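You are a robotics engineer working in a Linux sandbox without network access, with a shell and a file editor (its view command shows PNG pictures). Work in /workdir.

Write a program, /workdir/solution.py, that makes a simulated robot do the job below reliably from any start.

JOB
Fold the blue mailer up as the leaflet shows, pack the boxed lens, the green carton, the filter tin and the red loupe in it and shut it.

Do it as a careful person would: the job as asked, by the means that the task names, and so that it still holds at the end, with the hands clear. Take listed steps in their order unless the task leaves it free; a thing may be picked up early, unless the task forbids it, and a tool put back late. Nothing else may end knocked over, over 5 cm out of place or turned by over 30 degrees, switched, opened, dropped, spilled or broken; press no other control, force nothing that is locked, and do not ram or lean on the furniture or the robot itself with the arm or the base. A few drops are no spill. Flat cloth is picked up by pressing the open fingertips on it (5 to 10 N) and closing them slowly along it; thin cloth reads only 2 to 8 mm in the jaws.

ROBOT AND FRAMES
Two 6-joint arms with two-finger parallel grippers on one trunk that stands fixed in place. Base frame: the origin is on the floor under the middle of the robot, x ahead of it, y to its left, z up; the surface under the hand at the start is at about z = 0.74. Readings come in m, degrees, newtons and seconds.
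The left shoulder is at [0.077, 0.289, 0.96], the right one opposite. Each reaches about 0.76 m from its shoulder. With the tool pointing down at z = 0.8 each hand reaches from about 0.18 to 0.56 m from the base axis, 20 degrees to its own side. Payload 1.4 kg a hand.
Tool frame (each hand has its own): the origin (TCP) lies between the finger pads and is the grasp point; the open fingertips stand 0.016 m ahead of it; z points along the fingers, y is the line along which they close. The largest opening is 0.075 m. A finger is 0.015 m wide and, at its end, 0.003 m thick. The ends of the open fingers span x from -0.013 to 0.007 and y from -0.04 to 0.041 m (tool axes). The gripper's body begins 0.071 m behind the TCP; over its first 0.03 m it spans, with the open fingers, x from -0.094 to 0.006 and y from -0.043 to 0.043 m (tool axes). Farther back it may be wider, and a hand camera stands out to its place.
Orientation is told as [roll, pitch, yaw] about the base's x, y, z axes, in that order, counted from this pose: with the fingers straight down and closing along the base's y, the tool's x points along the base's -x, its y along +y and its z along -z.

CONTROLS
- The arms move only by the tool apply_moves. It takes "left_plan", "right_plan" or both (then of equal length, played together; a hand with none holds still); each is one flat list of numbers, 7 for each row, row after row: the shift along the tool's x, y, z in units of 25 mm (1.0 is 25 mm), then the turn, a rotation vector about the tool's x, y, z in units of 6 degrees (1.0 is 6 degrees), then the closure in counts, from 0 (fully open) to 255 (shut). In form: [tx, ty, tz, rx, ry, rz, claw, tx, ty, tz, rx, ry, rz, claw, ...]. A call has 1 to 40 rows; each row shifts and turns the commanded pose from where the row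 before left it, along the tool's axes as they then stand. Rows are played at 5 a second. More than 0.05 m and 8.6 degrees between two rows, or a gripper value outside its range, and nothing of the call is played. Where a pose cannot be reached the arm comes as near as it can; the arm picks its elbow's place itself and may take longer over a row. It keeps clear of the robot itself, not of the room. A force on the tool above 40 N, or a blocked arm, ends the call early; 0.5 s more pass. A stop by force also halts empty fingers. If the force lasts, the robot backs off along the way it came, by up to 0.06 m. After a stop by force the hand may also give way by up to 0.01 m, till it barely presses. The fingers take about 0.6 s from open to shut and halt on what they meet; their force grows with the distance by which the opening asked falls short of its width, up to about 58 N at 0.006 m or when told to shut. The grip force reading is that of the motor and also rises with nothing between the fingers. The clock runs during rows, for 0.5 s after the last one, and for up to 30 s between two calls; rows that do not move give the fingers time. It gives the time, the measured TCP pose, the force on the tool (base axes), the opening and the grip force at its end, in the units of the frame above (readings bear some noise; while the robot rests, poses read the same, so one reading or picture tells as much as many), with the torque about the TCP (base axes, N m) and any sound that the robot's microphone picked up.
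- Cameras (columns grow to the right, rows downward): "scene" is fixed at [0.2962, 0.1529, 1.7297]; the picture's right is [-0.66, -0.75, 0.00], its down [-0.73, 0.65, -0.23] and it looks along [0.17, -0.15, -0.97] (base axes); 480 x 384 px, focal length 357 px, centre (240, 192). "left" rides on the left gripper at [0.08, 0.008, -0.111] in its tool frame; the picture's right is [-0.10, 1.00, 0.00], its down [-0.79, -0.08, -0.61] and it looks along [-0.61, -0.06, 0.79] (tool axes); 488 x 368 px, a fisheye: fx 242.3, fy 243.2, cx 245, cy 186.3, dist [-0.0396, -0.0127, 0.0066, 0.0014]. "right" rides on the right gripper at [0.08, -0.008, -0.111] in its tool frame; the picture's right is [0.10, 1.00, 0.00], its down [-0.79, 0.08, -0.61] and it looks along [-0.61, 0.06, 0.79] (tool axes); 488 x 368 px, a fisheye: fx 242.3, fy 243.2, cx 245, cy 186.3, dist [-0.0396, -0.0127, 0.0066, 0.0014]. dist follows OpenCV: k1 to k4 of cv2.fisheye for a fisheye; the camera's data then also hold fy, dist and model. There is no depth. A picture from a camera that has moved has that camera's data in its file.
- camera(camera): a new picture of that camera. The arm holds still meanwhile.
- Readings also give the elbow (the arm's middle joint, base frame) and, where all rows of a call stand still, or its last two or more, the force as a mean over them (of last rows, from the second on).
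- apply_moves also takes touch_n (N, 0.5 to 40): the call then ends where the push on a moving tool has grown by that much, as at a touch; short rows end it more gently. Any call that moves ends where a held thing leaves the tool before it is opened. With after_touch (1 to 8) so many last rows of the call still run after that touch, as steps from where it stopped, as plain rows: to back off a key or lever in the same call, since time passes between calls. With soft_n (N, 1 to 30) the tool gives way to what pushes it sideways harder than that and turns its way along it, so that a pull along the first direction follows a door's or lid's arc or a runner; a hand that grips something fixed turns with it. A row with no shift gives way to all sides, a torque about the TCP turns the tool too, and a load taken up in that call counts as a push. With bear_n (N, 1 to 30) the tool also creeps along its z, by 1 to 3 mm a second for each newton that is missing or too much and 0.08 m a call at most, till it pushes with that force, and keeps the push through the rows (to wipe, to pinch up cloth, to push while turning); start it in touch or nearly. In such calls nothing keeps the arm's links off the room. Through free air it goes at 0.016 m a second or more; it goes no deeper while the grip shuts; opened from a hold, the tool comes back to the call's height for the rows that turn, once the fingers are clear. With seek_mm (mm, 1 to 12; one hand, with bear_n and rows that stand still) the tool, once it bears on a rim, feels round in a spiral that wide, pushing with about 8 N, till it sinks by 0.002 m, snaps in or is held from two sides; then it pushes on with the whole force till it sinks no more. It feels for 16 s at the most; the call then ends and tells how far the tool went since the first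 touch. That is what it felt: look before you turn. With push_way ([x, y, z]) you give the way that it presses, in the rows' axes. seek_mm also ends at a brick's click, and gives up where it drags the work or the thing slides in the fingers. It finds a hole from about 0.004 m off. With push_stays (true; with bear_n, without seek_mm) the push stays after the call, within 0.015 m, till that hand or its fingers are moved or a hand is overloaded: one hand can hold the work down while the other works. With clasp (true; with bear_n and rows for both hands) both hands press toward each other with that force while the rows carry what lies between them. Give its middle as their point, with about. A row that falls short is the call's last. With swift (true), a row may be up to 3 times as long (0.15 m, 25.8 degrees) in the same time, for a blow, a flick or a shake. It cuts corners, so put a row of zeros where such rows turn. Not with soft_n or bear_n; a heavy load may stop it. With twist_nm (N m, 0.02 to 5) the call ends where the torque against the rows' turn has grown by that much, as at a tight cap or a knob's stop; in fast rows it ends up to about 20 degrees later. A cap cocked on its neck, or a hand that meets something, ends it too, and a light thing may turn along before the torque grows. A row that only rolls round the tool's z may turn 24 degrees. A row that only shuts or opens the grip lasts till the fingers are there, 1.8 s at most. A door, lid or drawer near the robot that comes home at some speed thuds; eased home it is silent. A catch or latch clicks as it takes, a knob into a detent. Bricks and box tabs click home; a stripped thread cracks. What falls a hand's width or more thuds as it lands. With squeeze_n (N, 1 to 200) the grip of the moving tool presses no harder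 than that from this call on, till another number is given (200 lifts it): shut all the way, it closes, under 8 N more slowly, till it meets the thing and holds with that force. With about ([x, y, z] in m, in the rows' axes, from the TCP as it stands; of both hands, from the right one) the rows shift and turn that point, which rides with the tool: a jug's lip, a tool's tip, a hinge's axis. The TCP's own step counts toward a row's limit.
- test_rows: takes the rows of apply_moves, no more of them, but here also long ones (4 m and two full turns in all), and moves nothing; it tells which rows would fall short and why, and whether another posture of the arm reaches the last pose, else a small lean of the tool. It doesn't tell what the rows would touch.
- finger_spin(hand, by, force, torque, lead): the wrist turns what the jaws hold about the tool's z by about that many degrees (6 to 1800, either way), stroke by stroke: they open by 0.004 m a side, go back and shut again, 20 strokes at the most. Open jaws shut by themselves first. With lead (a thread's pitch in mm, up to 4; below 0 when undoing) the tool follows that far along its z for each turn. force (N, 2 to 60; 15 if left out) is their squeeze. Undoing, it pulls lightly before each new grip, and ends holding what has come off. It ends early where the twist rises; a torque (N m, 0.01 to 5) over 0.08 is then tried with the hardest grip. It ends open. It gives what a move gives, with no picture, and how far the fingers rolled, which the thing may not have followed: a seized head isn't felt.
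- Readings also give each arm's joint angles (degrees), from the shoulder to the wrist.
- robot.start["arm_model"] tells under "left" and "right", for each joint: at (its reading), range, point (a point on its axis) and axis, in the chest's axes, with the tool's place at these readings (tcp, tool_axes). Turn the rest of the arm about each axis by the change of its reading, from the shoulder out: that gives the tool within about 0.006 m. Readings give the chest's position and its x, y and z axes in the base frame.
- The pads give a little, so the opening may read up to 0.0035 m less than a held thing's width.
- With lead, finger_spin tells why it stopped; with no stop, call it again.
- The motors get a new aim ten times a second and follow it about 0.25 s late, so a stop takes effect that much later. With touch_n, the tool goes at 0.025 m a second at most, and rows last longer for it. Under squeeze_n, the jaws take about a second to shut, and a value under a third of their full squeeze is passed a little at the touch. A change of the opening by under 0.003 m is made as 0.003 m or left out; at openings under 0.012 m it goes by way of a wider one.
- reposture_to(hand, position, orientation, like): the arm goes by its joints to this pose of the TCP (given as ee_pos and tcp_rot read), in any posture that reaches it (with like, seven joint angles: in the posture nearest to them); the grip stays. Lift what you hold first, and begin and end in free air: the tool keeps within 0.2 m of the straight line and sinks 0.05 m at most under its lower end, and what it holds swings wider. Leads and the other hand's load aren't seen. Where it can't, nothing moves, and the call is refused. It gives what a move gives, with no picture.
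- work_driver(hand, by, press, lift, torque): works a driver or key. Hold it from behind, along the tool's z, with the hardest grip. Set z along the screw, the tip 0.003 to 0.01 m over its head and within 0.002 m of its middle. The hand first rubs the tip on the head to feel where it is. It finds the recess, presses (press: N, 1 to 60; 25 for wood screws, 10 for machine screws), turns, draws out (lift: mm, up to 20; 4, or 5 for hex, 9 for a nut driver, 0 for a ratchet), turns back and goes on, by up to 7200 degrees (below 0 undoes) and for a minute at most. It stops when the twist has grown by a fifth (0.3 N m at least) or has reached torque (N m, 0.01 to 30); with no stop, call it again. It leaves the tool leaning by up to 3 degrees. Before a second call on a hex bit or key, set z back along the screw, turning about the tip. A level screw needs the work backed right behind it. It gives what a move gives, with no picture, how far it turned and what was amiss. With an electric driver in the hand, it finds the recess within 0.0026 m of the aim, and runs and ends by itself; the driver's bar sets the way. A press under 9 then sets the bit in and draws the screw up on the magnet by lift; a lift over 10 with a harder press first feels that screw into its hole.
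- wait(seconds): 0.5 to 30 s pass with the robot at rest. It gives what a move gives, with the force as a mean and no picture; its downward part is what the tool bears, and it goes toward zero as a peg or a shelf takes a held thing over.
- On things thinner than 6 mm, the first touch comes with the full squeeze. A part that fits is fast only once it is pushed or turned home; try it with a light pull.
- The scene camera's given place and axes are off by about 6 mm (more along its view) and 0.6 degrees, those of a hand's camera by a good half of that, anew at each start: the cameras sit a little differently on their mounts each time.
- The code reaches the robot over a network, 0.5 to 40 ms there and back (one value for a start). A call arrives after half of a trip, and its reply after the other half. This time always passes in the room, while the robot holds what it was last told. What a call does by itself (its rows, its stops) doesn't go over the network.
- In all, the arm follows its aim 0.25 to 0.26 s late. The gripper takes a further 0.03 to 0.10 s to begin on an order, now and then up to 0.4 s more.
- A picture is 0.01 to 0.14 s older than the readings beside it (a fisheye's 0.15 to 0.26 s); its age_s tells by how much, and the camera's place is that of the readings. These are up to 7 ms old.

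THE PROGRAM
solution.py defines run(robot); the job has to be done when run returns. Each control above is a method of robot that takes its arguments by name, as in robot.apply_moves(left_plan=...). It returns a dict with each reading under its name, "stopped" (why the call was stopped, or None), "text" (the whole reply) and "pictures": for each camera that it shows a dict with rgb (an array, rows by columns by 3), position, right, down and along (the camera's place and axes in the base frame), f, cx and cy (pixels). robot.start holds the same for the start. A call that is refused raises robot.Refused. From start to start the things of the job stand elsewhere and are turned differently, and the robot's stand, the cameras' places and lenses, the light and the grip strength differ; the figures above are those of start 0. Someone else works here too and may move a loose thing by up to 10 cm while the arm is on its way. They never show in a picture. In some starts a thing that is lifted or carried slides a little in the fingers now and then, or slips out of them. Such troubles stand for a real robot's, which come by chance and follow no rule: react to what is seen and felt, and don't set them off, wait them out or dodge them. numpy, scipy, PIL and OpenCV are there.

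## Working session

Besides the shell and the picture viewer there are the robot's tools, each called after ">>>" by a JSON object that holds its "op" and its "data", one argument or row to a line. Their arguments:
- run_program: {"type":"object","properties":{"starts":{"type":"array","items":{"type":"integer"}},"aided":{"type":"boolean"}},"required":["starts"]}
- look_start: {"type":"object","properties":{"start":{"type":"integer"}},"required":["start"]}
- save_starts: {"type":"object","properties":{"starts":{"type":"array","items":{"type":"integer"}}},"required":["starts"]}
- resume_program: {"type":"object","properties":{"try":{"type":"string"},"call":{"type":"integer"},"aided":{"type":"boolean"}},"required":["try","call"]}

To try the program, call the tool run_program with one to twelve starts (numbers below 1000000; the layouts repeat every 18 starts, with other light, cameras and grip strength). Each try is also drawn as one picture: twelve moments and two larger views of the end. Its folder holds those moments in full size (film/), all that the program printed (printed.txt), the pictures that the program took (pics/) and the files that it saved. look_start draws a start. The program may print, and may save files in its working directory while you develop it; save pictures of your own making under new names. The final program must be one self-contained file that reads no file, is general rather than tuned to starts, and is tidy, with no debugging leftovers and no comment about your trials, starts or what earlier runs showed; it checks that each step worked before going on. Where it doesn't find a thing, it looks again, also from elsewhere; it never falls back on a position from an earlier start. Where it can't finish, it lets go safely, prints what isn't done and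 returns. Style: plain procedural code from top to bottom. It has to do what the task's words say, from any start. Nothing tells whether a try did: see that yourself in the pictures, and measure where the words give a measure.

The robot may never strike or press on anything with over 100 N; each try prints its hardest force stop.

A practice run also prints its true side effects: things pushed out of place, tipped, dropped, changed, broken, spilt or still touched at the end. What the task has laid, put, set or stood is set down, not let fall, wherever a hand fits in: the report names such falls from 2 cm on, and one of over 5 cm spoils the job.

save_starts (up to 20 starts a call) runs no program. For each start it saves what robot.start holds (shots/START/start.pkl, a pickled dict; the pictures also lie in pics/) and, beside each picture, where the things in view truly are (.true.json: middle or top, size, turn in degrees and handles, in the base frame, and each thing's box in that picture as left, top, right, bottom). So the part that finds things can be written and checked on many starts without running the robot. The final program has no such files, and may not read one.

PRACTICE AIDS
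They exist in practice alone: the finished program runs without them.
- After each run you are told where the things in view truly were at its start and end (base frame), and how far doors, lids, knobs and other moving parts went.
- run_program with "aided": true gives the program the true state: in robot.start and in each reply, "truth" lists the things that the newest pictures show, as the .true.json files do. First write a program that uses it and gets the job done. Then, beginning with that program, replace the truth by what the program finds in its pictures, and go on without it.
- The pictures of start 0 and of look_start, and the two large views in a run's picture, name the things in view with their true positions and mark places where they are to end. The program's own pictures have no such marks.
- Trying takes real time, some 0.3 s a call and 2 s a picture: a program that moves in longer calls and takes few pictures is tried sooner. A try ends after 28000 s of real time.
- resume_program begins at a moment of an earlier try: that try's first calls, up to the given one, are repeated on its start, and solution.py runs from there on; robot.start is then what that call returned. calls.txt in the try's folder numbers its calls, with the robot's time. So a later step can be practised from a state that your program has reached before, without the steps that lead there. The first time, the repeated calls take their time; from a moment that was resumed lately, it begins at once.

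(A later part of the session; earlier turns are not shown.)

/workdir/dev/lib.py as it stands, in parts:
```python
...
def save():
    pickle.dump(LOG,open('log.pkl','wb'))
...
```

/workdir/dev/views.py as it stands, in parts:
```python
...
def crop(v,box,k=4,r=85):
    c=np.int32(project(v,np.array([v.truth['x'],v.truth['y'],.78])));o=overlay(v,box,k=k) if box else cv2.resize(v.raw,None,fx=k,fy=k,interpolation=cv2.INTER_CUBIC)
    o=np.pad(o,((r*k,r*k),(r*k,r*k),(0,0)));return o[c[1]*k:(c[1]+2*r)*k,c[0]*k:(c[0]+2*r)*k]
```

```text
truly, parts that move: blue mailer right outer wall turns from 90 (shut) to 0 (open) degrees: -0 at the start, -0.7 to 90.6 on the way, 89.5 at the end; blue mailer right wall top turns from 90 (shut) to 0 (open) degrees: 0 at the start, -0.2 to 99.1 on the way, 89.4 at the end; blue mailer right inner wall turns from 90 (shut) to 0 (open) degrees: 0 at the start, -0.2 to 109.8 on the way, 89.9 at the end; blue mailer right front ear turns from 90 (shut) to 0 (open) degrees: -0 at the start, -78.5 to 170.1 on the way, 89.5 at the end; blue mailer right back ear turns from 90 (shut) to 0 (open) degrees: 0 at the start, -0.1 to 172 on the way, 89.5 at the end; blue mailer front wall turns from 90 (shut) to 0 (open) degrees: 0 at the start, 0 to 161.5 on the way, 89.3 at the end; blue mailer left front ear turns from 90 (shut) to 0 (open) degrees: -0 at the start, -78.5 to 169.8 on the way, 89.5 at the end; blue mailer back wall turns from 90 (shut) to 0 (open) degrees: -0 at the start, -0.2 to 132.9 on the way, 91.3 at the end
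The mailer is folded, packed and shut.

start 168: the program ran to its end; ended at 2007 s after 859 calls; force stops 0; side effects: none; picture: runs/140_start168/film.png
truly, at the start (base frame, m): blue mailer middle [0.503, -0.042, 0.741], turned 75.0 degrees; boxed lens middle [0.471, 0.365, 0.753], turned 113.0 degrees; blue mailer inside top [0.499, -0.041, 0.743], turned 75.0 degrees; green carton middle [0.317, 0.204, 0.751], turned -113.0 degrees; filter tin middle [0.487, -0.36, 0.75], turned -159.0 degrees; red loupe middle [0.326, -0.361, 0.754], turned -73.0 degrees; blue mailer left lid wing middle [0.307, -0.096, 0.741], turned to 0.0 degrees (shut 90.0, open 0.0); blue mailer left back ear middle [0.389, -0.131, 0.741], turned to 0.0 degrees (shut 90.0, open 0.0); blue mailer lid middle [0.334, 0.003, 0.741], turned to -0.0 degrees (shut 90.0, open 0.0); blue mailer right lid wing middle [0.36, 0.103, 0.741], turned to 0.0 degrees (shut 90.0, open 0.0); blue mailer back wall middle [0.418, -0.019, 0.741], turned to -0.0 degrees (shut 90.0, open 0.0); blue mailer tuck flap middle [0.255, 0.025, 0.741], turned to -0.0 degrees (shut 90.0, open 0.0); blue mailer left outer wall middle [0.471, -0.16, 0.741], turned to -0.0 degrees (shut 90.0, open 0.0); blue mailer left wall top middle [0.463, -0.191, 0.741], turned to 0.0 degrees (shut 90.0, open 0.0); blue mailer left inner wall middle [0.455, -0.222, 0.741], turned to 0.0 degrees (shut 90.0, open 0.0); blue mailer right back ear middle [0.449, 0.093, 0.741], turned to 0.0 degrees (shut 90.0, open 0.0)
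truly, at the end (base frame, m): blue mailer middle [0.419, -0.003, 0.741], turned -91.0 degrees; boxed lens middle [0.447, 0.02, 0.756], turned 177.0 degrees; blue mailer inside top [0.423, -0.003, 0.743], turned -91.0 degrees; green carton middle [0.446, -0.032, 0.754], turned 176.0 degrees; filter tin middle [0.398, 0.027, 0.753], turned -80.0 degrees; red loupe middle [0.393, -0.032, 0.757], turned 9.0 degrees; blue mailer left wall top middle [0.421, 0.087, 0.8], turned to 81.6 degrees (shut 90.0, open 0.0); blue mailer left outer wall middle [0.421, 0.091, 0.771], turned to 89.6 degrees (shut 90.0, open 0.0); blue mailer right wall top middle [0.417, -0.093, 0.8], turned to 89.5 degrees (shut 90.0, open 0.0); blue mailer left inner wall middle [0.421, 0.084, 0.772], turned to 97.6 degrees (shut 90.0, open 0.0); blue mailer right outer wall middle [0.417, -0.096, 0.771], turned to 89.5 degrees (shut 90.0, open 0.0); blue mailer left lid wing middle [0.421, 0.076, 0.776], turned to 99.8 degrees (shut 90.0, open 0.0); blue mailer right inner wall middle [0.418, -0.089, 0.771], turned to 89.7 degrees (shut 90.0, open 0.0); blue mailer right lid wing middle [0.418, -0.08, 0.776], turned to 103.1 degrees (shut 90.0, open 0.0); blue mailer front wall middle [0.36, -0.002, 0.77], turned to 89.5 degrees (shut 90.0, open 0.0); blue mailer tuck flap middle [0.366, -0.002, 0.769], turned to 95.7 degrees (shut 90.0, open 0.0)
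truly, parts that move: blue mailer left lid wing turns from 90 (shut) to 0 (open) degrees: 0 at the start, -1.4 to 172 on the way, 99.8 at the end; blue mailer left back ear turns from 90 (shut) to 0 (open) degrees: 0 at the start, -0.2 to 172 on the way, 89.5 at the end; blue mailer lid turns from 90 (shut) to 0 (open) degrees: -0 at the start, -2.3 to 91.4 on the way, 91.2 at the end; blue mailer right lid wing turns from 90 (shut) to 0 (open) degrees: 0 at the start, -1 to 172 on the way, 103.1 at the end; blue mailer back wall turns from 90 (shut) to 0 (open) degrees: -0 at the start, -0.3 to 134.1 on the way, 91.2 at the end; blue mailer tuck flap turns from 90 (shut) to 0 (open) degrees: -0 at the start, -0 to 172 on the way, 95.7 at the end; blue mailer left outer wall turns from 90 (shut) to 0 (open) degrees: -0 at the start, -0 to 91 on the way, 89.6 at the end; blue mailer left wall top turns from 90 (shut) to 0 (open) degrees: 0 at the start, 0 to 99.4 on the way, 81.6 at the end
Trying to lock the left side: the left arm fell short of a pose.
The mailer is folded, packed and shut.

start 169: the program ran to its end; ended at 1874 s after 804 calls; force stops 0; side effects: none; picture: runs/140_start169/film.png
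truly, at the start (base frame, m): blue mailer middle [0.346, -0.045, 0.741], turned -90.0 degrees; boxed lens middle [0.488, 0.225, 0.753], turned 117.0 degrees; blue mailer inside top [0.35, -0.045, 0.743], turned -90.0 degrees; green carton middle [0.392, 0.282, 0.751], turned 154.0 degrees; filter tin middle [0.4, -0.363, 0.75], turned -111.0 degrees; red loupe middle [0.481, -0.302, 0.754], turned 150.0 degrees; blue mailer left front ear middle [0.26, 0.071, 0.741], turned to -0.0 degrees (shut 90.0, open 0.0); blue mailer left outer wall middle [0.347, 0.077, 0.741], turned to -0.0 degrees (shut 90.0, open 0.0); blue mailer left wall top middle [0.347, 0.11, 0.741], turned to 0.0 degrees (shut 90.0, open 0.0); blue mailer left inner wall middle [0.347, 0.141, 0.741], turned to 0.0 degrees (shut 90.0, open 0.0); blue mailer front wall middle [0.258, -0.045, 0.741], turned to 0.0 degrees (shut 90.0, open 0.0); blue mailer left back ear middle [0.433, 0.07, 0.741], turned to 0.0 degrees (shut 90.0, open 0.0); blue mailer back wall middle [0.434, -0.046, 0.741], turned to -0.0 degrees (shut 90.0, open 0.0); blue mailer right front ear middle [0.259, -0.161, 0.741], turned to -0.0 degrees (shut 90.0, open 0.0); blue mailer right inner wall middle [0.345, -0.232, 0.741], turned to 0.0 degrees (shut 90.0, open 0.0); blue mailer left lid wing middle [0.522, 0.057, 0.741], turned to 0.0 degrees (shut 90.0, open 0.0)
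truly, at the end (base frame, m): blue mailer middle [0.393, 0.014, 0.741], turned -89.0 degrees; boxed lens middle [0.421, 0.041, 0.756], turned 180.0 degrees; blue mailer inside top [0.397, 0.014, 0.743], turned -89.0 degrees; green carton middle [0.422, -0.011, 0.754], turned 180.0 degrees; filter tin middle [0.369, 0.043, 0.753], turned -33.0 degrees; red loupe middle [0.369, -0.014, 0.757], turned -49.0 degrees; blue mailer left wall top middle [0.391, 0.104, 0.8], turned to 88.8 degrees (shut 90.0, open 0.0); blue mailer left outer wall middle [0.391, 0.108, 0.771], turned to 89.5 degrees (shut 90.0, open 0.0); blue mailer right wall top middle [0.395, -0.076, 0.8], turned to 84.3 degrees (shut 90.0, open 0.0); blue mailer left inner wall middle [0.391, 0.101, 0.771], turned to 90.5 degrees (shut 90.0, open 0.0); blue mailer left lid wing middle [0.391, 0.091, 0.776], turned to 103.3 degrees (shut 90.0, open 0.0); blue mailer right outer wall middle [0.395, -0.079, 0.771], turned to 89.5 degrees (shut 90.0, open 0.0); blue mailer right inner wall middle [0.395, -0.072, 0.772], turned to 95.0 degrees (shut 90.0, open 0.0); blue mailer right lid wing middle [0.394, -0.063, 0.776], turned to 103.1 degrees (shut 90.0, open 0.0); blue mailer lid middle [0.393, 0.014, 0.797], turned to 90.9 degrees (shut 90.0, open 0.0); blue mailer front wall middle [0.334, 0.013, 0.77], turned to 89.1 degrees (shut 90.0, open 0.0)
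truly, parts that move: blue mailer left front ear turns from 90 (shut) to 0 (open) degrees: -0 at the start, -77.9 to 169.9 on the way, 89.5 at the end; blue mailer left outer wall turns from 90 (shut) to 0 (open) degrees: -0 at the start, -0 to 90.7 on the way, 89.5 at the end; blue mailer left wall top turns from 90 (shut) to 0 (open) degrees: 0 at the start, 0 to 99.2 on the way, 88.8 at the end; blue mailer left inner wall turns from 90 (shut) to 0 (open) degrees: 0 at the start, 0 to 110.4 on the way, 90.5 at the end; blue mailer front wall turns from 90 (shut) to 0 (open) degrees: 0 at the start, 0 to 161.5 on the way, 89.1 at the end; blue mailer left back ear turns from 90 (shut) to 0 (open) degrees: 0 at the start, -0.4 to 172 on the way, 89.5 at the end; blue mailer back wall turns from 90 (shut) to 0 (open) degrees: -0 at the start, -0 to 134.3 on the way, 91.3 at the end; blue mailer right front ear turns from 90 (shut) to 0 (open) degrees: -0 at the start, -77.9 to 169.6 on the way, 89.5 at the end
Trying to clear the green carton away: the green carton is no longer where it was.
The mailer is folded, packed and shut.

start 170: the program ran to its end; ended at 1918 s after 779 calls; force stops 0; side effects: none; picture: runs/140_start170/film.png
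truly, at the start (base frame, m): blue mailer middle [0.371, -0.049, 0.741], turned -78.0 degrees; boxed lens middle [0.436, 0.169, 0.753], turned 118.0 degrees; blue mailer inside top [0.375, -0.048, 0.743], turned -78.0 degrees; green carton middle [0.441, 0.258, 0.751], turned -96.0 degrees; filter tin middle [0.585, -0.509, 0.75], turned 54.0 degrees; red loupe middle [0.358, -0.454, 0.754], turned 132.0 degrees; blue mailer right front ear middle [0.309, -0.18, 0.741], turned to -0.0 degrees (shut 90.0, open 0.0); blue mailer right inner wall middle [0.409, -0.232, 0.741], turned to 0.0 degrees (shut 90.0, open 0.0); blue mailer right wall top middle [0.402, -0.201, 0.741], turned to 0.0 degrees (shut 90.0, open 0.0); blue mailer right outer wall middle [0.396, -0.169, 0.741], turned to -0.0 degrees (shut 90.0, open 0.0); blue mailer front wall middle [0.285, -0.067, 0.741], turned to 0.0 degrees (shut 90.0, open 0.0); blue mailer right back ear middle [0.479, -0.145, 0.741], turned to 0.0 degrees (shut 90.0, open 0.0); blue mailer back wall middle [0.457, -0.031, 0.741], turned to -0.0 degrees (shut 90.0, open 0.0); blue mailer right lid wing middle [0.564, -0.115, 0.741], turned to 0.0 degrees (shut 90.0, open 0.0); blue mailer left front ear middle [0.263, 0.047, 0.741], turned to -0.0 degrees (shut 90.0, open 0.0); blue mailer left inner wall middle [0.333, 0.134, 0.741], turned to 0.0 degrees (shut 90.0, open 0.0)
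truly, at the end (base frame, m): blue mailer middle [0.389, 0.005, 0.741], turned -89.0 degrees; boxed lens middle [0.418, 0.03, 0.756], turned 178.0 degrees; blue mailer inside top [0.393, 0.005, 0.743], turned -89.0 degrees; green carton middle [0.417, -0.021, 0.754], turned 0.0 degrees; filter tin middle [0.367, 0.034, 0.753], turned 125.0 degrees; red loupe middle [0.366, -0.024, 0.757], turned -128.0 degrees; blue mailer right wall top middle [0.39, -0.085, 0.8], turned to 87.4 degrees (shut 90.0, open 0.0); blue mailer right outer wall middle [0.39, -0.089, 0.771], turned to 89.5 degrees (shut 90.0, open 0.0); blue mailer right inner wall middle [0.39, -0.082, 0.771], turned to 91.8 degrees (shut 90.0, open 0.0); blue mailer right lid wing middle [0.39, -0.072, 0.776], turned to 103.1 degrees (shut 90.0, open 0.0); blue mailer left wall top middle [0.388, 0.095, 0.8], turned to 88.7 degrees (shut 90.0, open 0.0); blue mailer left outer wall middle [0.388, 0.098, 0.771], turned to 89.5 degrees (shut 90.0, open 0.0); blue mailer left inner wall middle [0.388, 0.091, 0.771], turned to 90.6 degrees (shut 90.0, open 0.0); blue mailer left lid wing middle [0.388, 0.083, 0.776], turned to 101.2 degrees (shut 90.0, open 0.0); blue mailer lid middle [0.39, 0.005, 0.797], turned to 91.3 degrees (shut 90.0, open 0.0); blue mailer front wall middle [0.33, 0.004, 0.77], turned to 89.5 degrees (shut 90.0, open 0.0)
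truly, parts that move: blue mailer right front ear turns from 90 (shut) to 0 (open) degrees: -0 at the start, -78.1 to 170.4 on the way, 89.5 at the end; blue mailer right inner wall turns from 90 (shut) to 0 (open) degrees: 0 at the start, 0 to 109.6 on the way, 91.8 at the end; blue mailer right wall top turns from 90 (shut) to 0 (open) degrees: 0 at the start, 0 to 98.6 on the way, 87.4 at the end; blue mailer right outer wall turns from 90 (shut) to 0 (open) degrees: -0 at the start, -0 to 90.8 on the way, 89.5 at the end; blue mailer front wall turns from 90 (shut) to 0 (open) degrees: 0 at the start, 0 to 161.5 on the way, 89.5 at the end; blue mailer right back ear turns from 90 (shut) to 0 (open) degrees: 0 at the start, 0 to 169.9 on the way, 89.5 at the end; blue mailer back wall turns from 90 (shut) to 0 (open) degrees: -0 at the start, -0.1 to 133 on the way, 91.2 at the end; blue mailer right lid wing turns from 90 (shut) to 0 (open) degrees: 0 at the start, -0.2 to 172 on the way, 103.1 at the end
Trying to pack the filter tin: the fingers have not caught the filter tin squarely.
The mailer is folded, packed and shut.

start 171: the program ran to its end; ended at 2077 s after 894 calls; force stops 0; side effects: none; picture: runs/140_start171/film.png
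truly, at the start (base frame, m): blue mailer middle [0.343, 0.021, 0.741], turned -84.0 degrees; boxed lens middle [0.386, 0.372, 0.753], turned -152.0 degrees; blue mailer inside top [0.347, 0.021, 0.743], turned -84.0 degrees; green carton middle [0.425, 0.247, 0.751], turned -14.0 degrees; filter tin middle [0.482, -0.371, 0.75], turned 25.0 degrees; red loupe middle [0.402, -0.314, 0.754], turned -134.0 degrees; blue mailer left outer wall middle [0.33, 0.143, 0.741], turned to -0.0 degrees (shut 90.0, open 0.0); blue mailer left wall top middle [0.327, 0.175, 0.741], turned to 0.0 degrees (shut 90.0, open 0.0); blue mailer left front ear middle [0.245, 0.127, 0.741], turned to -0.0 degrees (shut 90.0, open 0.0); blue mailer left inner wall middle [0.323, 0.207, 0.741], turned to 0.0 degrees (shut 90.0, open 0.0); blue mailer front wall middle [0.256, 0.012, 0.741], turned to 0.0 degrees (shut 90.0, open 0.0); blue mailer left back ear middle [0.417, 0.145, 0.741], turned to 0.0 degrees (shut 90.0, open 0.0); blue mailer back wall middle [0.431, 0.03, 0.741], turned to -0.0 degrees (shut 90.0, open 0.0); blue mailer right front ear middle [0.269, -0.103, 0.741], turned to -0.0 degrees (shut 90.0, open 0.0); blue mailer right wall top middle [0.359, -0.133, 0.741], turned to 0.0 degrees (shut 90.0, open 0.0); blue mailer right inner wall middle [0.362, -0.165, 0.741], turned to 0.0 degrees (shut 90.0, open 0.0)
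truly, at the end (base frame, m): blue mailer middle [0.403, 0.005, 0.741], turned -91.0 degrees; boxed lens middle [0.432, 0.031, 0.756], turned -4.0 degrees; blue mailer inside top [0.407, 0.005, 0.743], turned -91.0 degrees; green carton middle [0.427, -0.025, 0.754], turned -3.0 degrees; filter tin middle [0.378, 0.035, 0.753], turned 27.0 degrees; red loupe middle [0.377, -0.023, 0.757], turned 54.0 degrees; blue mailer right wall top middle [0.401, -0.085, 0.8], turned to 83.7 degrees (shut 90.0, open 0.0); blue mailer right outer wall middle [0.401, -0.088, 0.771], turned to 89.6 degrees (shut 90.0, open 0.0); blue mailer right inner wall middle [0.401, -0.081, 0.772], turned to 95.5 degrees (shut 90.0, open 0.0); blue mailer right lid wing middle [0.401, -0.072, 0.776], turned to 103.1 degrees (shut 90.0, open 0.0); blue mailer left wall top middle [0.405, 0.095, 0.8], turned to 89.5 degrees (shut 90.0, open 0.0); blue mailer left outer wall middle [0.405, 0.099, 0.771], turned to 89.5 degrees (shut 90.0, open 0.0); blue mailer left inner wall middle [0.405, 0.092, 0.771], turned to 89.8 degrees (shut 90.0, open 0.0); blue mailer left lid wing middle [0.404, 0.083, 0.776], turned to 100.8 degrees (shut 90.0, open 0.0); blue mailer lid middle [0.403, 0.005, 0.797], turned to 91.1 degrees (shut 90.0, open 0.0); blue mailer front wall middle [0.344, 0.006, 0.77], turned to 89.3 degrees (shut 90.0, open 0.0)
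truly, parts that move: blue mailer left outer wall turns from 90 (shut) to 0 (open) degrees: -0 at the start, -0 to 90.6 on the way, 89.5 at the end; blue mailer left wall top turns from 90 (shut) to 0 (open) degrees: 0 at the start, 0 to 99.2 on the way, 89.5 at the end; blue mailer left front ear turns from 90 (shut) to 0 (open) degrees: -0 at the start, -78.4 to 169.3 on the way, 89.5 at the end; blue mailer left inner wall turns from 90 (shut) to 0 (open) degrees: 0 at the start, 0 to 108.5 on the way, 89.8 at the end; blue mailer front wall turns from 90 (shut) to 0 (open) degrees: 0 at the start, 0 to 161.5 on the way, 89.3 at the end; blue mailer left back ear turns from 90 (shut) to 0 (open) degrees: 0 at the start, -0.2 to 172 on the way, 89.5 at the end; blue mailer back wall turns from 90 (shut) to 0 (open) degrees: -0 at the start, -0 to 134.2 on the way, 91.3 at the end; blue mailer right front ear turns from 90 (shut) to 0 (open) degrees: -0 at the start, -78.4 to 170.1 on the way, 89.5 at the end
Trying to measure the arms: the left hand's camera does not see the mailer.
Trying to pack the boxed lens: the fingers have not caught the boxed lens squarely.
The mailer is folded, packed and shut.

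start 172: the program ran to its end; ended at 1919 s after 808 calls; force stops 0; side effects: none; picture: runs/140_start172/film.png
truly, at the start (base frame, m): blue mailer middle [0.377, -0.048, 0.741], turned -102.0 degrees; boxed lens middle [0.492, 0.329, 0.753], turned -46.0 degrees; blue mailer inside top [0.381, -0.049, 0.743], turned -102.0 degrees; green carton middle [0.586, 0.184, 0.751], turned 20.0 degrees; filter tin middle [0.408, -0.352, 0.75], turned -168.0 degrees; red loupe middle [0.522, -0.463, 0.754], turned -145.0 degrees; blue mailer right front ear middle [0.269, -0.144, 0.741], turned to -0.0 degrees (shut 90.0, open 0.0); blue mailer right wall top middle [0.346, -0.199, 0.741], turned to 0.0 degrees (shut 90.0, open 0.0); blue mailer right outer wall middle [0.352, -0.168, 0.741], turned to -0.0 degrees (shut 90.0, open 0.0); blue mailer right inner wall middle [0.339, -0.231, 0.741], turned to 0.0 degrees (shut 90.0, open 0.0); blue mailer front wall middle [0.291, -0.03, 0.741], turned to -0.0 degrees (shut 90.0, open 0.0); blue mailer right back ear middle [0.438, -0.179, 0.741], turned to 0.0 degrees (shut 90.0, open 0.0); blue mailer back wall middle [0.464, -0.066, 0.741], turned to -0.0 degrees (shut 90.0, open 0.0); blue mailer right lid wing middle [0.528, -0.185, 0.741], turned to 0.0 degrees (shut 90.0, open 0.0); blue mailer left front ear middle [0.316, 0.084, 0.741], turned to -0.0 degrees (shut 90.0, open 0.0); blue mailer left outer wall middle [0.402, 0.072, 0.741], turned to -0.0 degrees (shut 90.0, open 0.0)
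truly, at the end (base frame, m): blue mailer middle [0.412, 0.011, 0.741], turned -90.0 degrees; boxed lens middle [0.441, 0.038, 0.756], turned -2.0 degrees; blue mailer inside top [0.416, 0.011, 0.743], turned -90.0 degrees; green carton middle [0.44, -0.015, 0.754], turned -1.0 degrees; filter tin middle [0.391, 0.037, 0.753], turned -88.0 degrees; red loupe middle [0.387, -0.022, 0.757], turned -44.0 degrees; blue mailer left wall top middle [0.412, 0.101, 0.8], turned to 90.1 degrees (shut 90.0, open 0.0); blue mailer right wall top middle [0.412, -0.079, 0.8], turned to 86.6 degrees (shut 90.0, open 0.0); blue mailer left outer wall middle [0.412, 0.104, 0.771], turned to 89.5 degrees (shut 90.0, open 0.0); blue mailer right outer wall middle [0.412, -0.083, 0.771], turned to 89.5 degrees (shut 90.0, open 0.0); blue mailer left inner wall middle [0.412, 0.097, 0.771], turned to 89.2 degrees (shut 90.0, open 0.0); blue mailer right inner wall middle [0.412, -0.076, 0.771], turned to 92.7 degrees (shut 90.0, open 0.0); blue mailer left lid wing middle [0.412, 0.088, 0.776], turned to 103.3 degrees (shut 90.0, open 0.0); blue mailer right lid wing middle [0.412, -0.067, 0.776], turned to 101.6 degrees (shut 90.0, open 0.0); blue mailer front wall middle [0.353, 0.011, 0.77], turned to 89.5 degrees (shut 90.0, open 0.0); blue mailer tuck flap middle [0.359, 0.011, 0.769], turned to 95.8 degrees (shut 90.0, open 0.0)
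truly, parts that move: blue mailer right front ear turns from 90 (shut) to 0 (open) degrees: -0 at the start, -78.4 to 169.7 on the way, 89.5 at the end; blue mailer right wall top turns from 90 (shut) to 0 (open) degrees: 0 at the start, -0.2 to 98 on the way, 86.6 at the end; blue mailer right outer wall turns from 90 (shut) to 0 (open) degrees: -0 at the start, -0.2 to 90.9 on the way, 89.5 at the end; blue mailer right inner wall turns from 90 (shut) to 0 (open) degrees: 0 at the start, -0.1 to 109.4 on the way, 92.7 at the end; blue mailer front wall turns from 90 (shut) to 0 (open) degrees: -0 at the start, -0 to 161.5 on the way, 89.5 at the end; blue mailer right back ear turns from 90 (shut) to 0 (open) degrees: 0 at the start, -0.1 to 172 on the way, 89.5 at the end; blue mailer back wall turns from 90 (shut) to 0 (open) degrees: -0 at the start, -0.1 to 130.4 on the way, 91.2 at the end; blue mailer right lid wing turns from 90 (shut) to 0 (open) degrees: 0 at the start, -0.4 to 172 on the way, 101.6 at the end
The mailer is folded, packed and shut.

start 173: the program ran to its end; ended at 1930 s after 811 calls; force stops 0; side effects: none; picture: runs/140_start173/film.png
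truly, at the start (base frame, m): blue mailer middle [0.486, -0.035, 0.741], turned 75.0 degrees; boxed lens middle [0.336, 0.29, 0.753], turned -96.0 degrees; blue mailer inside top [0.482, -0.034, 0.743], turned 75.0 degrees; green carton middle [0.622, 0.265, 0.751], turned -84.0 degrees; filter tin middle [0.637, -0.287, 0.75], turned -132.0 degrees; red loupe middle [0.415, -0.309, 0.754], turned 77.0 degrees; blue mailer left lid wing middle [0.289, -0.089, 0.741], turned to 0.0 degrees (shut 90.0, open 0.0); blue mailer right lid wing middle [0.343, 0.111, 0.741], turned to 0.0 degrees (shut 90.0, open 0.0); blue mailer left back ear middle [0.372, -0.124, 0.741], turned to 0.0 degrees (shut 90.0, open 0.0); blue mailer tuck flap middle [0.238, 0.032, 0.741], turned to -0.0 degrees (shut 90.0, open 0.0); blue mailer lid middle [0.317, 0.011, 0.741], turned to -0.0 degrees (shut 90.0, open 0.0); blue mailer right back ear middle [0.432, 0.1, 0.741], turned to 0.0 degrees (shut 90.0, open 0.0); blue mailer back wall middle [0.401, -0.012, 0.741], turned to -0.0 degrees (shut 90.0, open 0.0); blue mailer left outer wall middle [0.454, -0.153, 0.741], turned to -0.0 degrees (shut 90.0, open 0.0); blue mailer left wall top middle [0.445, -0.184, 0.741], turned to 0.0 degrees (shut 90.0, open 0.0); blue mailer left inner wall middle [0.437, -0.215, 0.741], turned to 0.0 degrees (shut 90.0, open 0.0)
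truly, at the end (base frame, m): blue mailer middle [0.414, 0.013, 0.741], turned -87.0 degrees; boxed lens middle [0.44, 0.038, 0.756], turned 0.0 degrees; blue mailer inside top [0.418, 0.013, 0.743], turned -87.0 degrees; green carton middle [0.444, -0.014, 0.754], turned -177.0 degrees; filter tin middle [0.391, 0.04, 0.753], turned 50.0 degrees; red loupe middle [0.39, -0.018, 0.757], turned 119.0 degrees; blue mailer left wall top middle [0.41, 0.103, 0.8], turned to 88.3 degrees (shut 90.0, open 0.0); blue mailer right wall top middle [0.419, -0.077, 0.8], turned to 85.7 degrees (shut 90.0, open 0.0); blue mailer left outer wall middle [0.409, 0.106, 0.771], turned to 89.5 degrees (shut 90.0, open 0.0); blue mailer right outer wall middle [0.419, -0.081, 0.771], turned to 89.5 degrees (shut 90.0, open 0.0); blue mailer left inner wall middle [0.41, 0.099, 0.771], turned to 91.0 degrees (shut 90.0, open 0.0); blue mailer right inner wall middle [0.419, -0.074, 0.772], turned to 93.6 degrees (shut 90.0, open 0.0); blue mailer left lid wing middle [0.41, 0.09, 0.776], turned to 102.0 degrees (shut 90.0, open 0.0); blue mailer right lid wing middle [0.418, -0.064, 0.776], turned to 103.1 degrees (shut 90.0, open 0.0); blue mailer front wall middle [0.355, 0.01, 0.77], turned to 89.4 degrees (shut 90.0, open 0.0); blue mailer tuck flap middle [0.361, 0.01, 0.769], turned to 95.8 degrees (shut 90.0, open 0.0)
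truly, parts that move: blue mailer left lid wing turns from 90 (shut) to 0 (open) degrees: 0 at the start, -0.9 to 172 on the way, 102 at the end; blue mailer right lid wing turns from 90 (shut) to 0 (open) degrees: 0 at the start, -0.8 to 172 on the way, 103.1 at the end; blue mailer left back ear turns from 90 (shut) to 0 (open) degrees: 0 at the start, -1.4 to 172 on the way, 89.5 at the end; blue mailer tuck flap turns from 90 (shut) to 0 (open) degrees: -0 at the start, -0 to 172 on the way, 95.8 at the end; blue mailer lid turns from 90 (shut) to 0 (open) degrees: -0 at the start, -3.3 to 91.4 on the way, 91.2 at the end; blue mailer right back ear turns from 90 (shut) to 0 (open) degrees: 0 at the start, -1.4 to 171.9 on the way, 89.5 at the end; blue mailer back wall turns from 90 (shut) to 0 (open) degrees: -0 at the start, -0.3 to 135 on the way, 91.2 at the end; blue mailer left outer wall turns from 90 (shut) to 0 (open) degrees: -0 at the start, -1.1 to 90.6 on the way, 89.5 at the end
The mailer is folded, packed and shut.
```

```bash
cd /workdir && cmp solution.py dev/solution_140.py && echo same && cat > /tmp/ends.py <<'E'
import glob,sys
from PIL import Image, ImageDraw
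run,starts=sys.argv[1],list(map(int,sys.argv[2:]))
tiles=[]
for s in starts:
    im=Image.open(sorted(glob.glob(f'/workdir/runs/{run}_start{s}/film/11_*.png'))[0]).convert('RGB'); w,h=im.size
    cx,cy,r=int(w*0.49),int(h*0.53),int(w*0.2)
    c=im.crop((cx-r,cy-int(r*.8),cx+r,cy+int(r*.8))).resize((275,220),Image.LANCZOS); ImageDraw.Draw(c).text((4,4),str(s),fill=(255,255,0)); tiles.append(c)
for f in sorted(glob.glob(f'/workdir/runs/{run}_start{starts[0]}/pics/*_left.png'))[-4:]:
    c=Image.open(f).convert('RGB').resize((275,220),Image.LANCZOS); ImageDraw.Draw(c).text((4,4),f'{starts[0]} '+f[-12:],fill=(255,255,0)); tiles.append(c)
W=Image.new('RGB',(4*275,220*-(-len(tiles)//4)))
for i,c in enumerate(tiles): W.paste(c,((i%4)*275,(i//4)*220))
W.save('/tmp/ends.png')
E
python3 /tmp/ends.py 140 $(seq 162 173)
```

```text
same
```

View /tmp/ends.png

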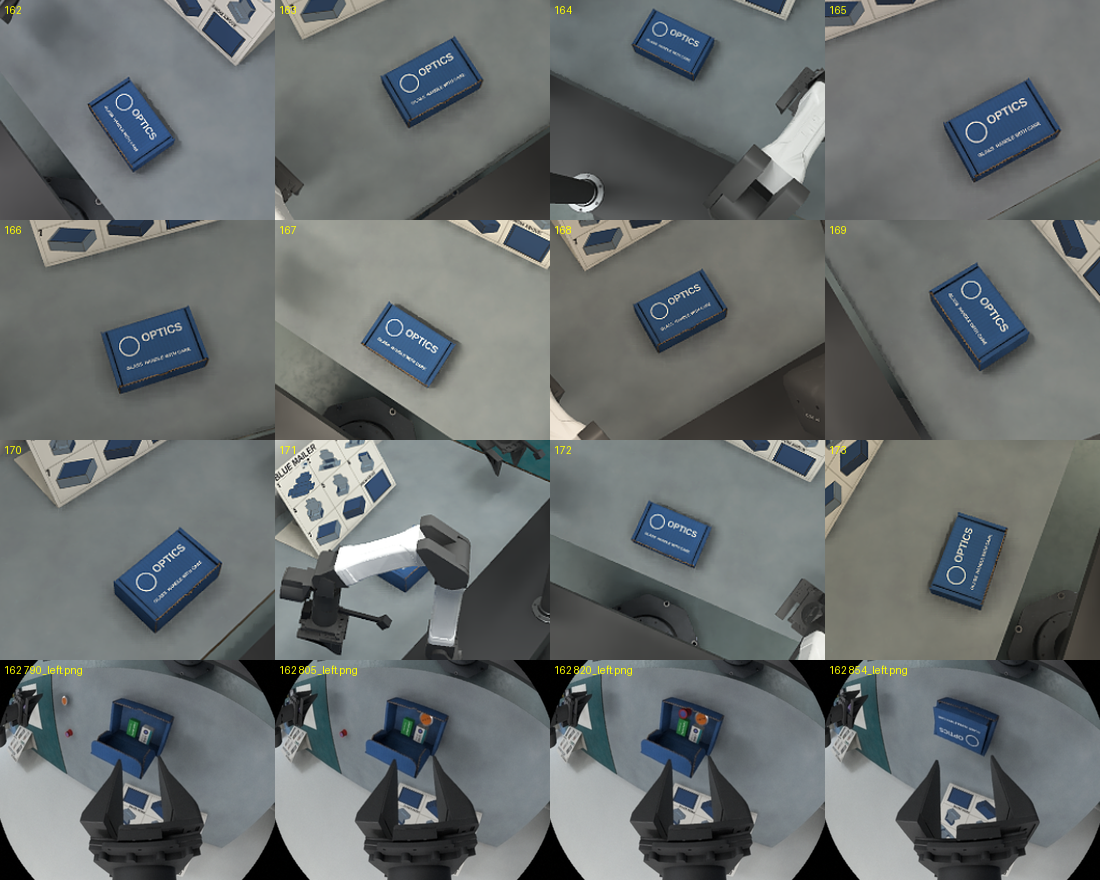

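```bash
cd /workdir && cmp solution.py dev/solution_140.py && echo "same as run 140" && wc -l solution.py && python3 -m py_compile solution.py && echo compiles
```

```text
same as run 140
2005 solution.py
compiles
```

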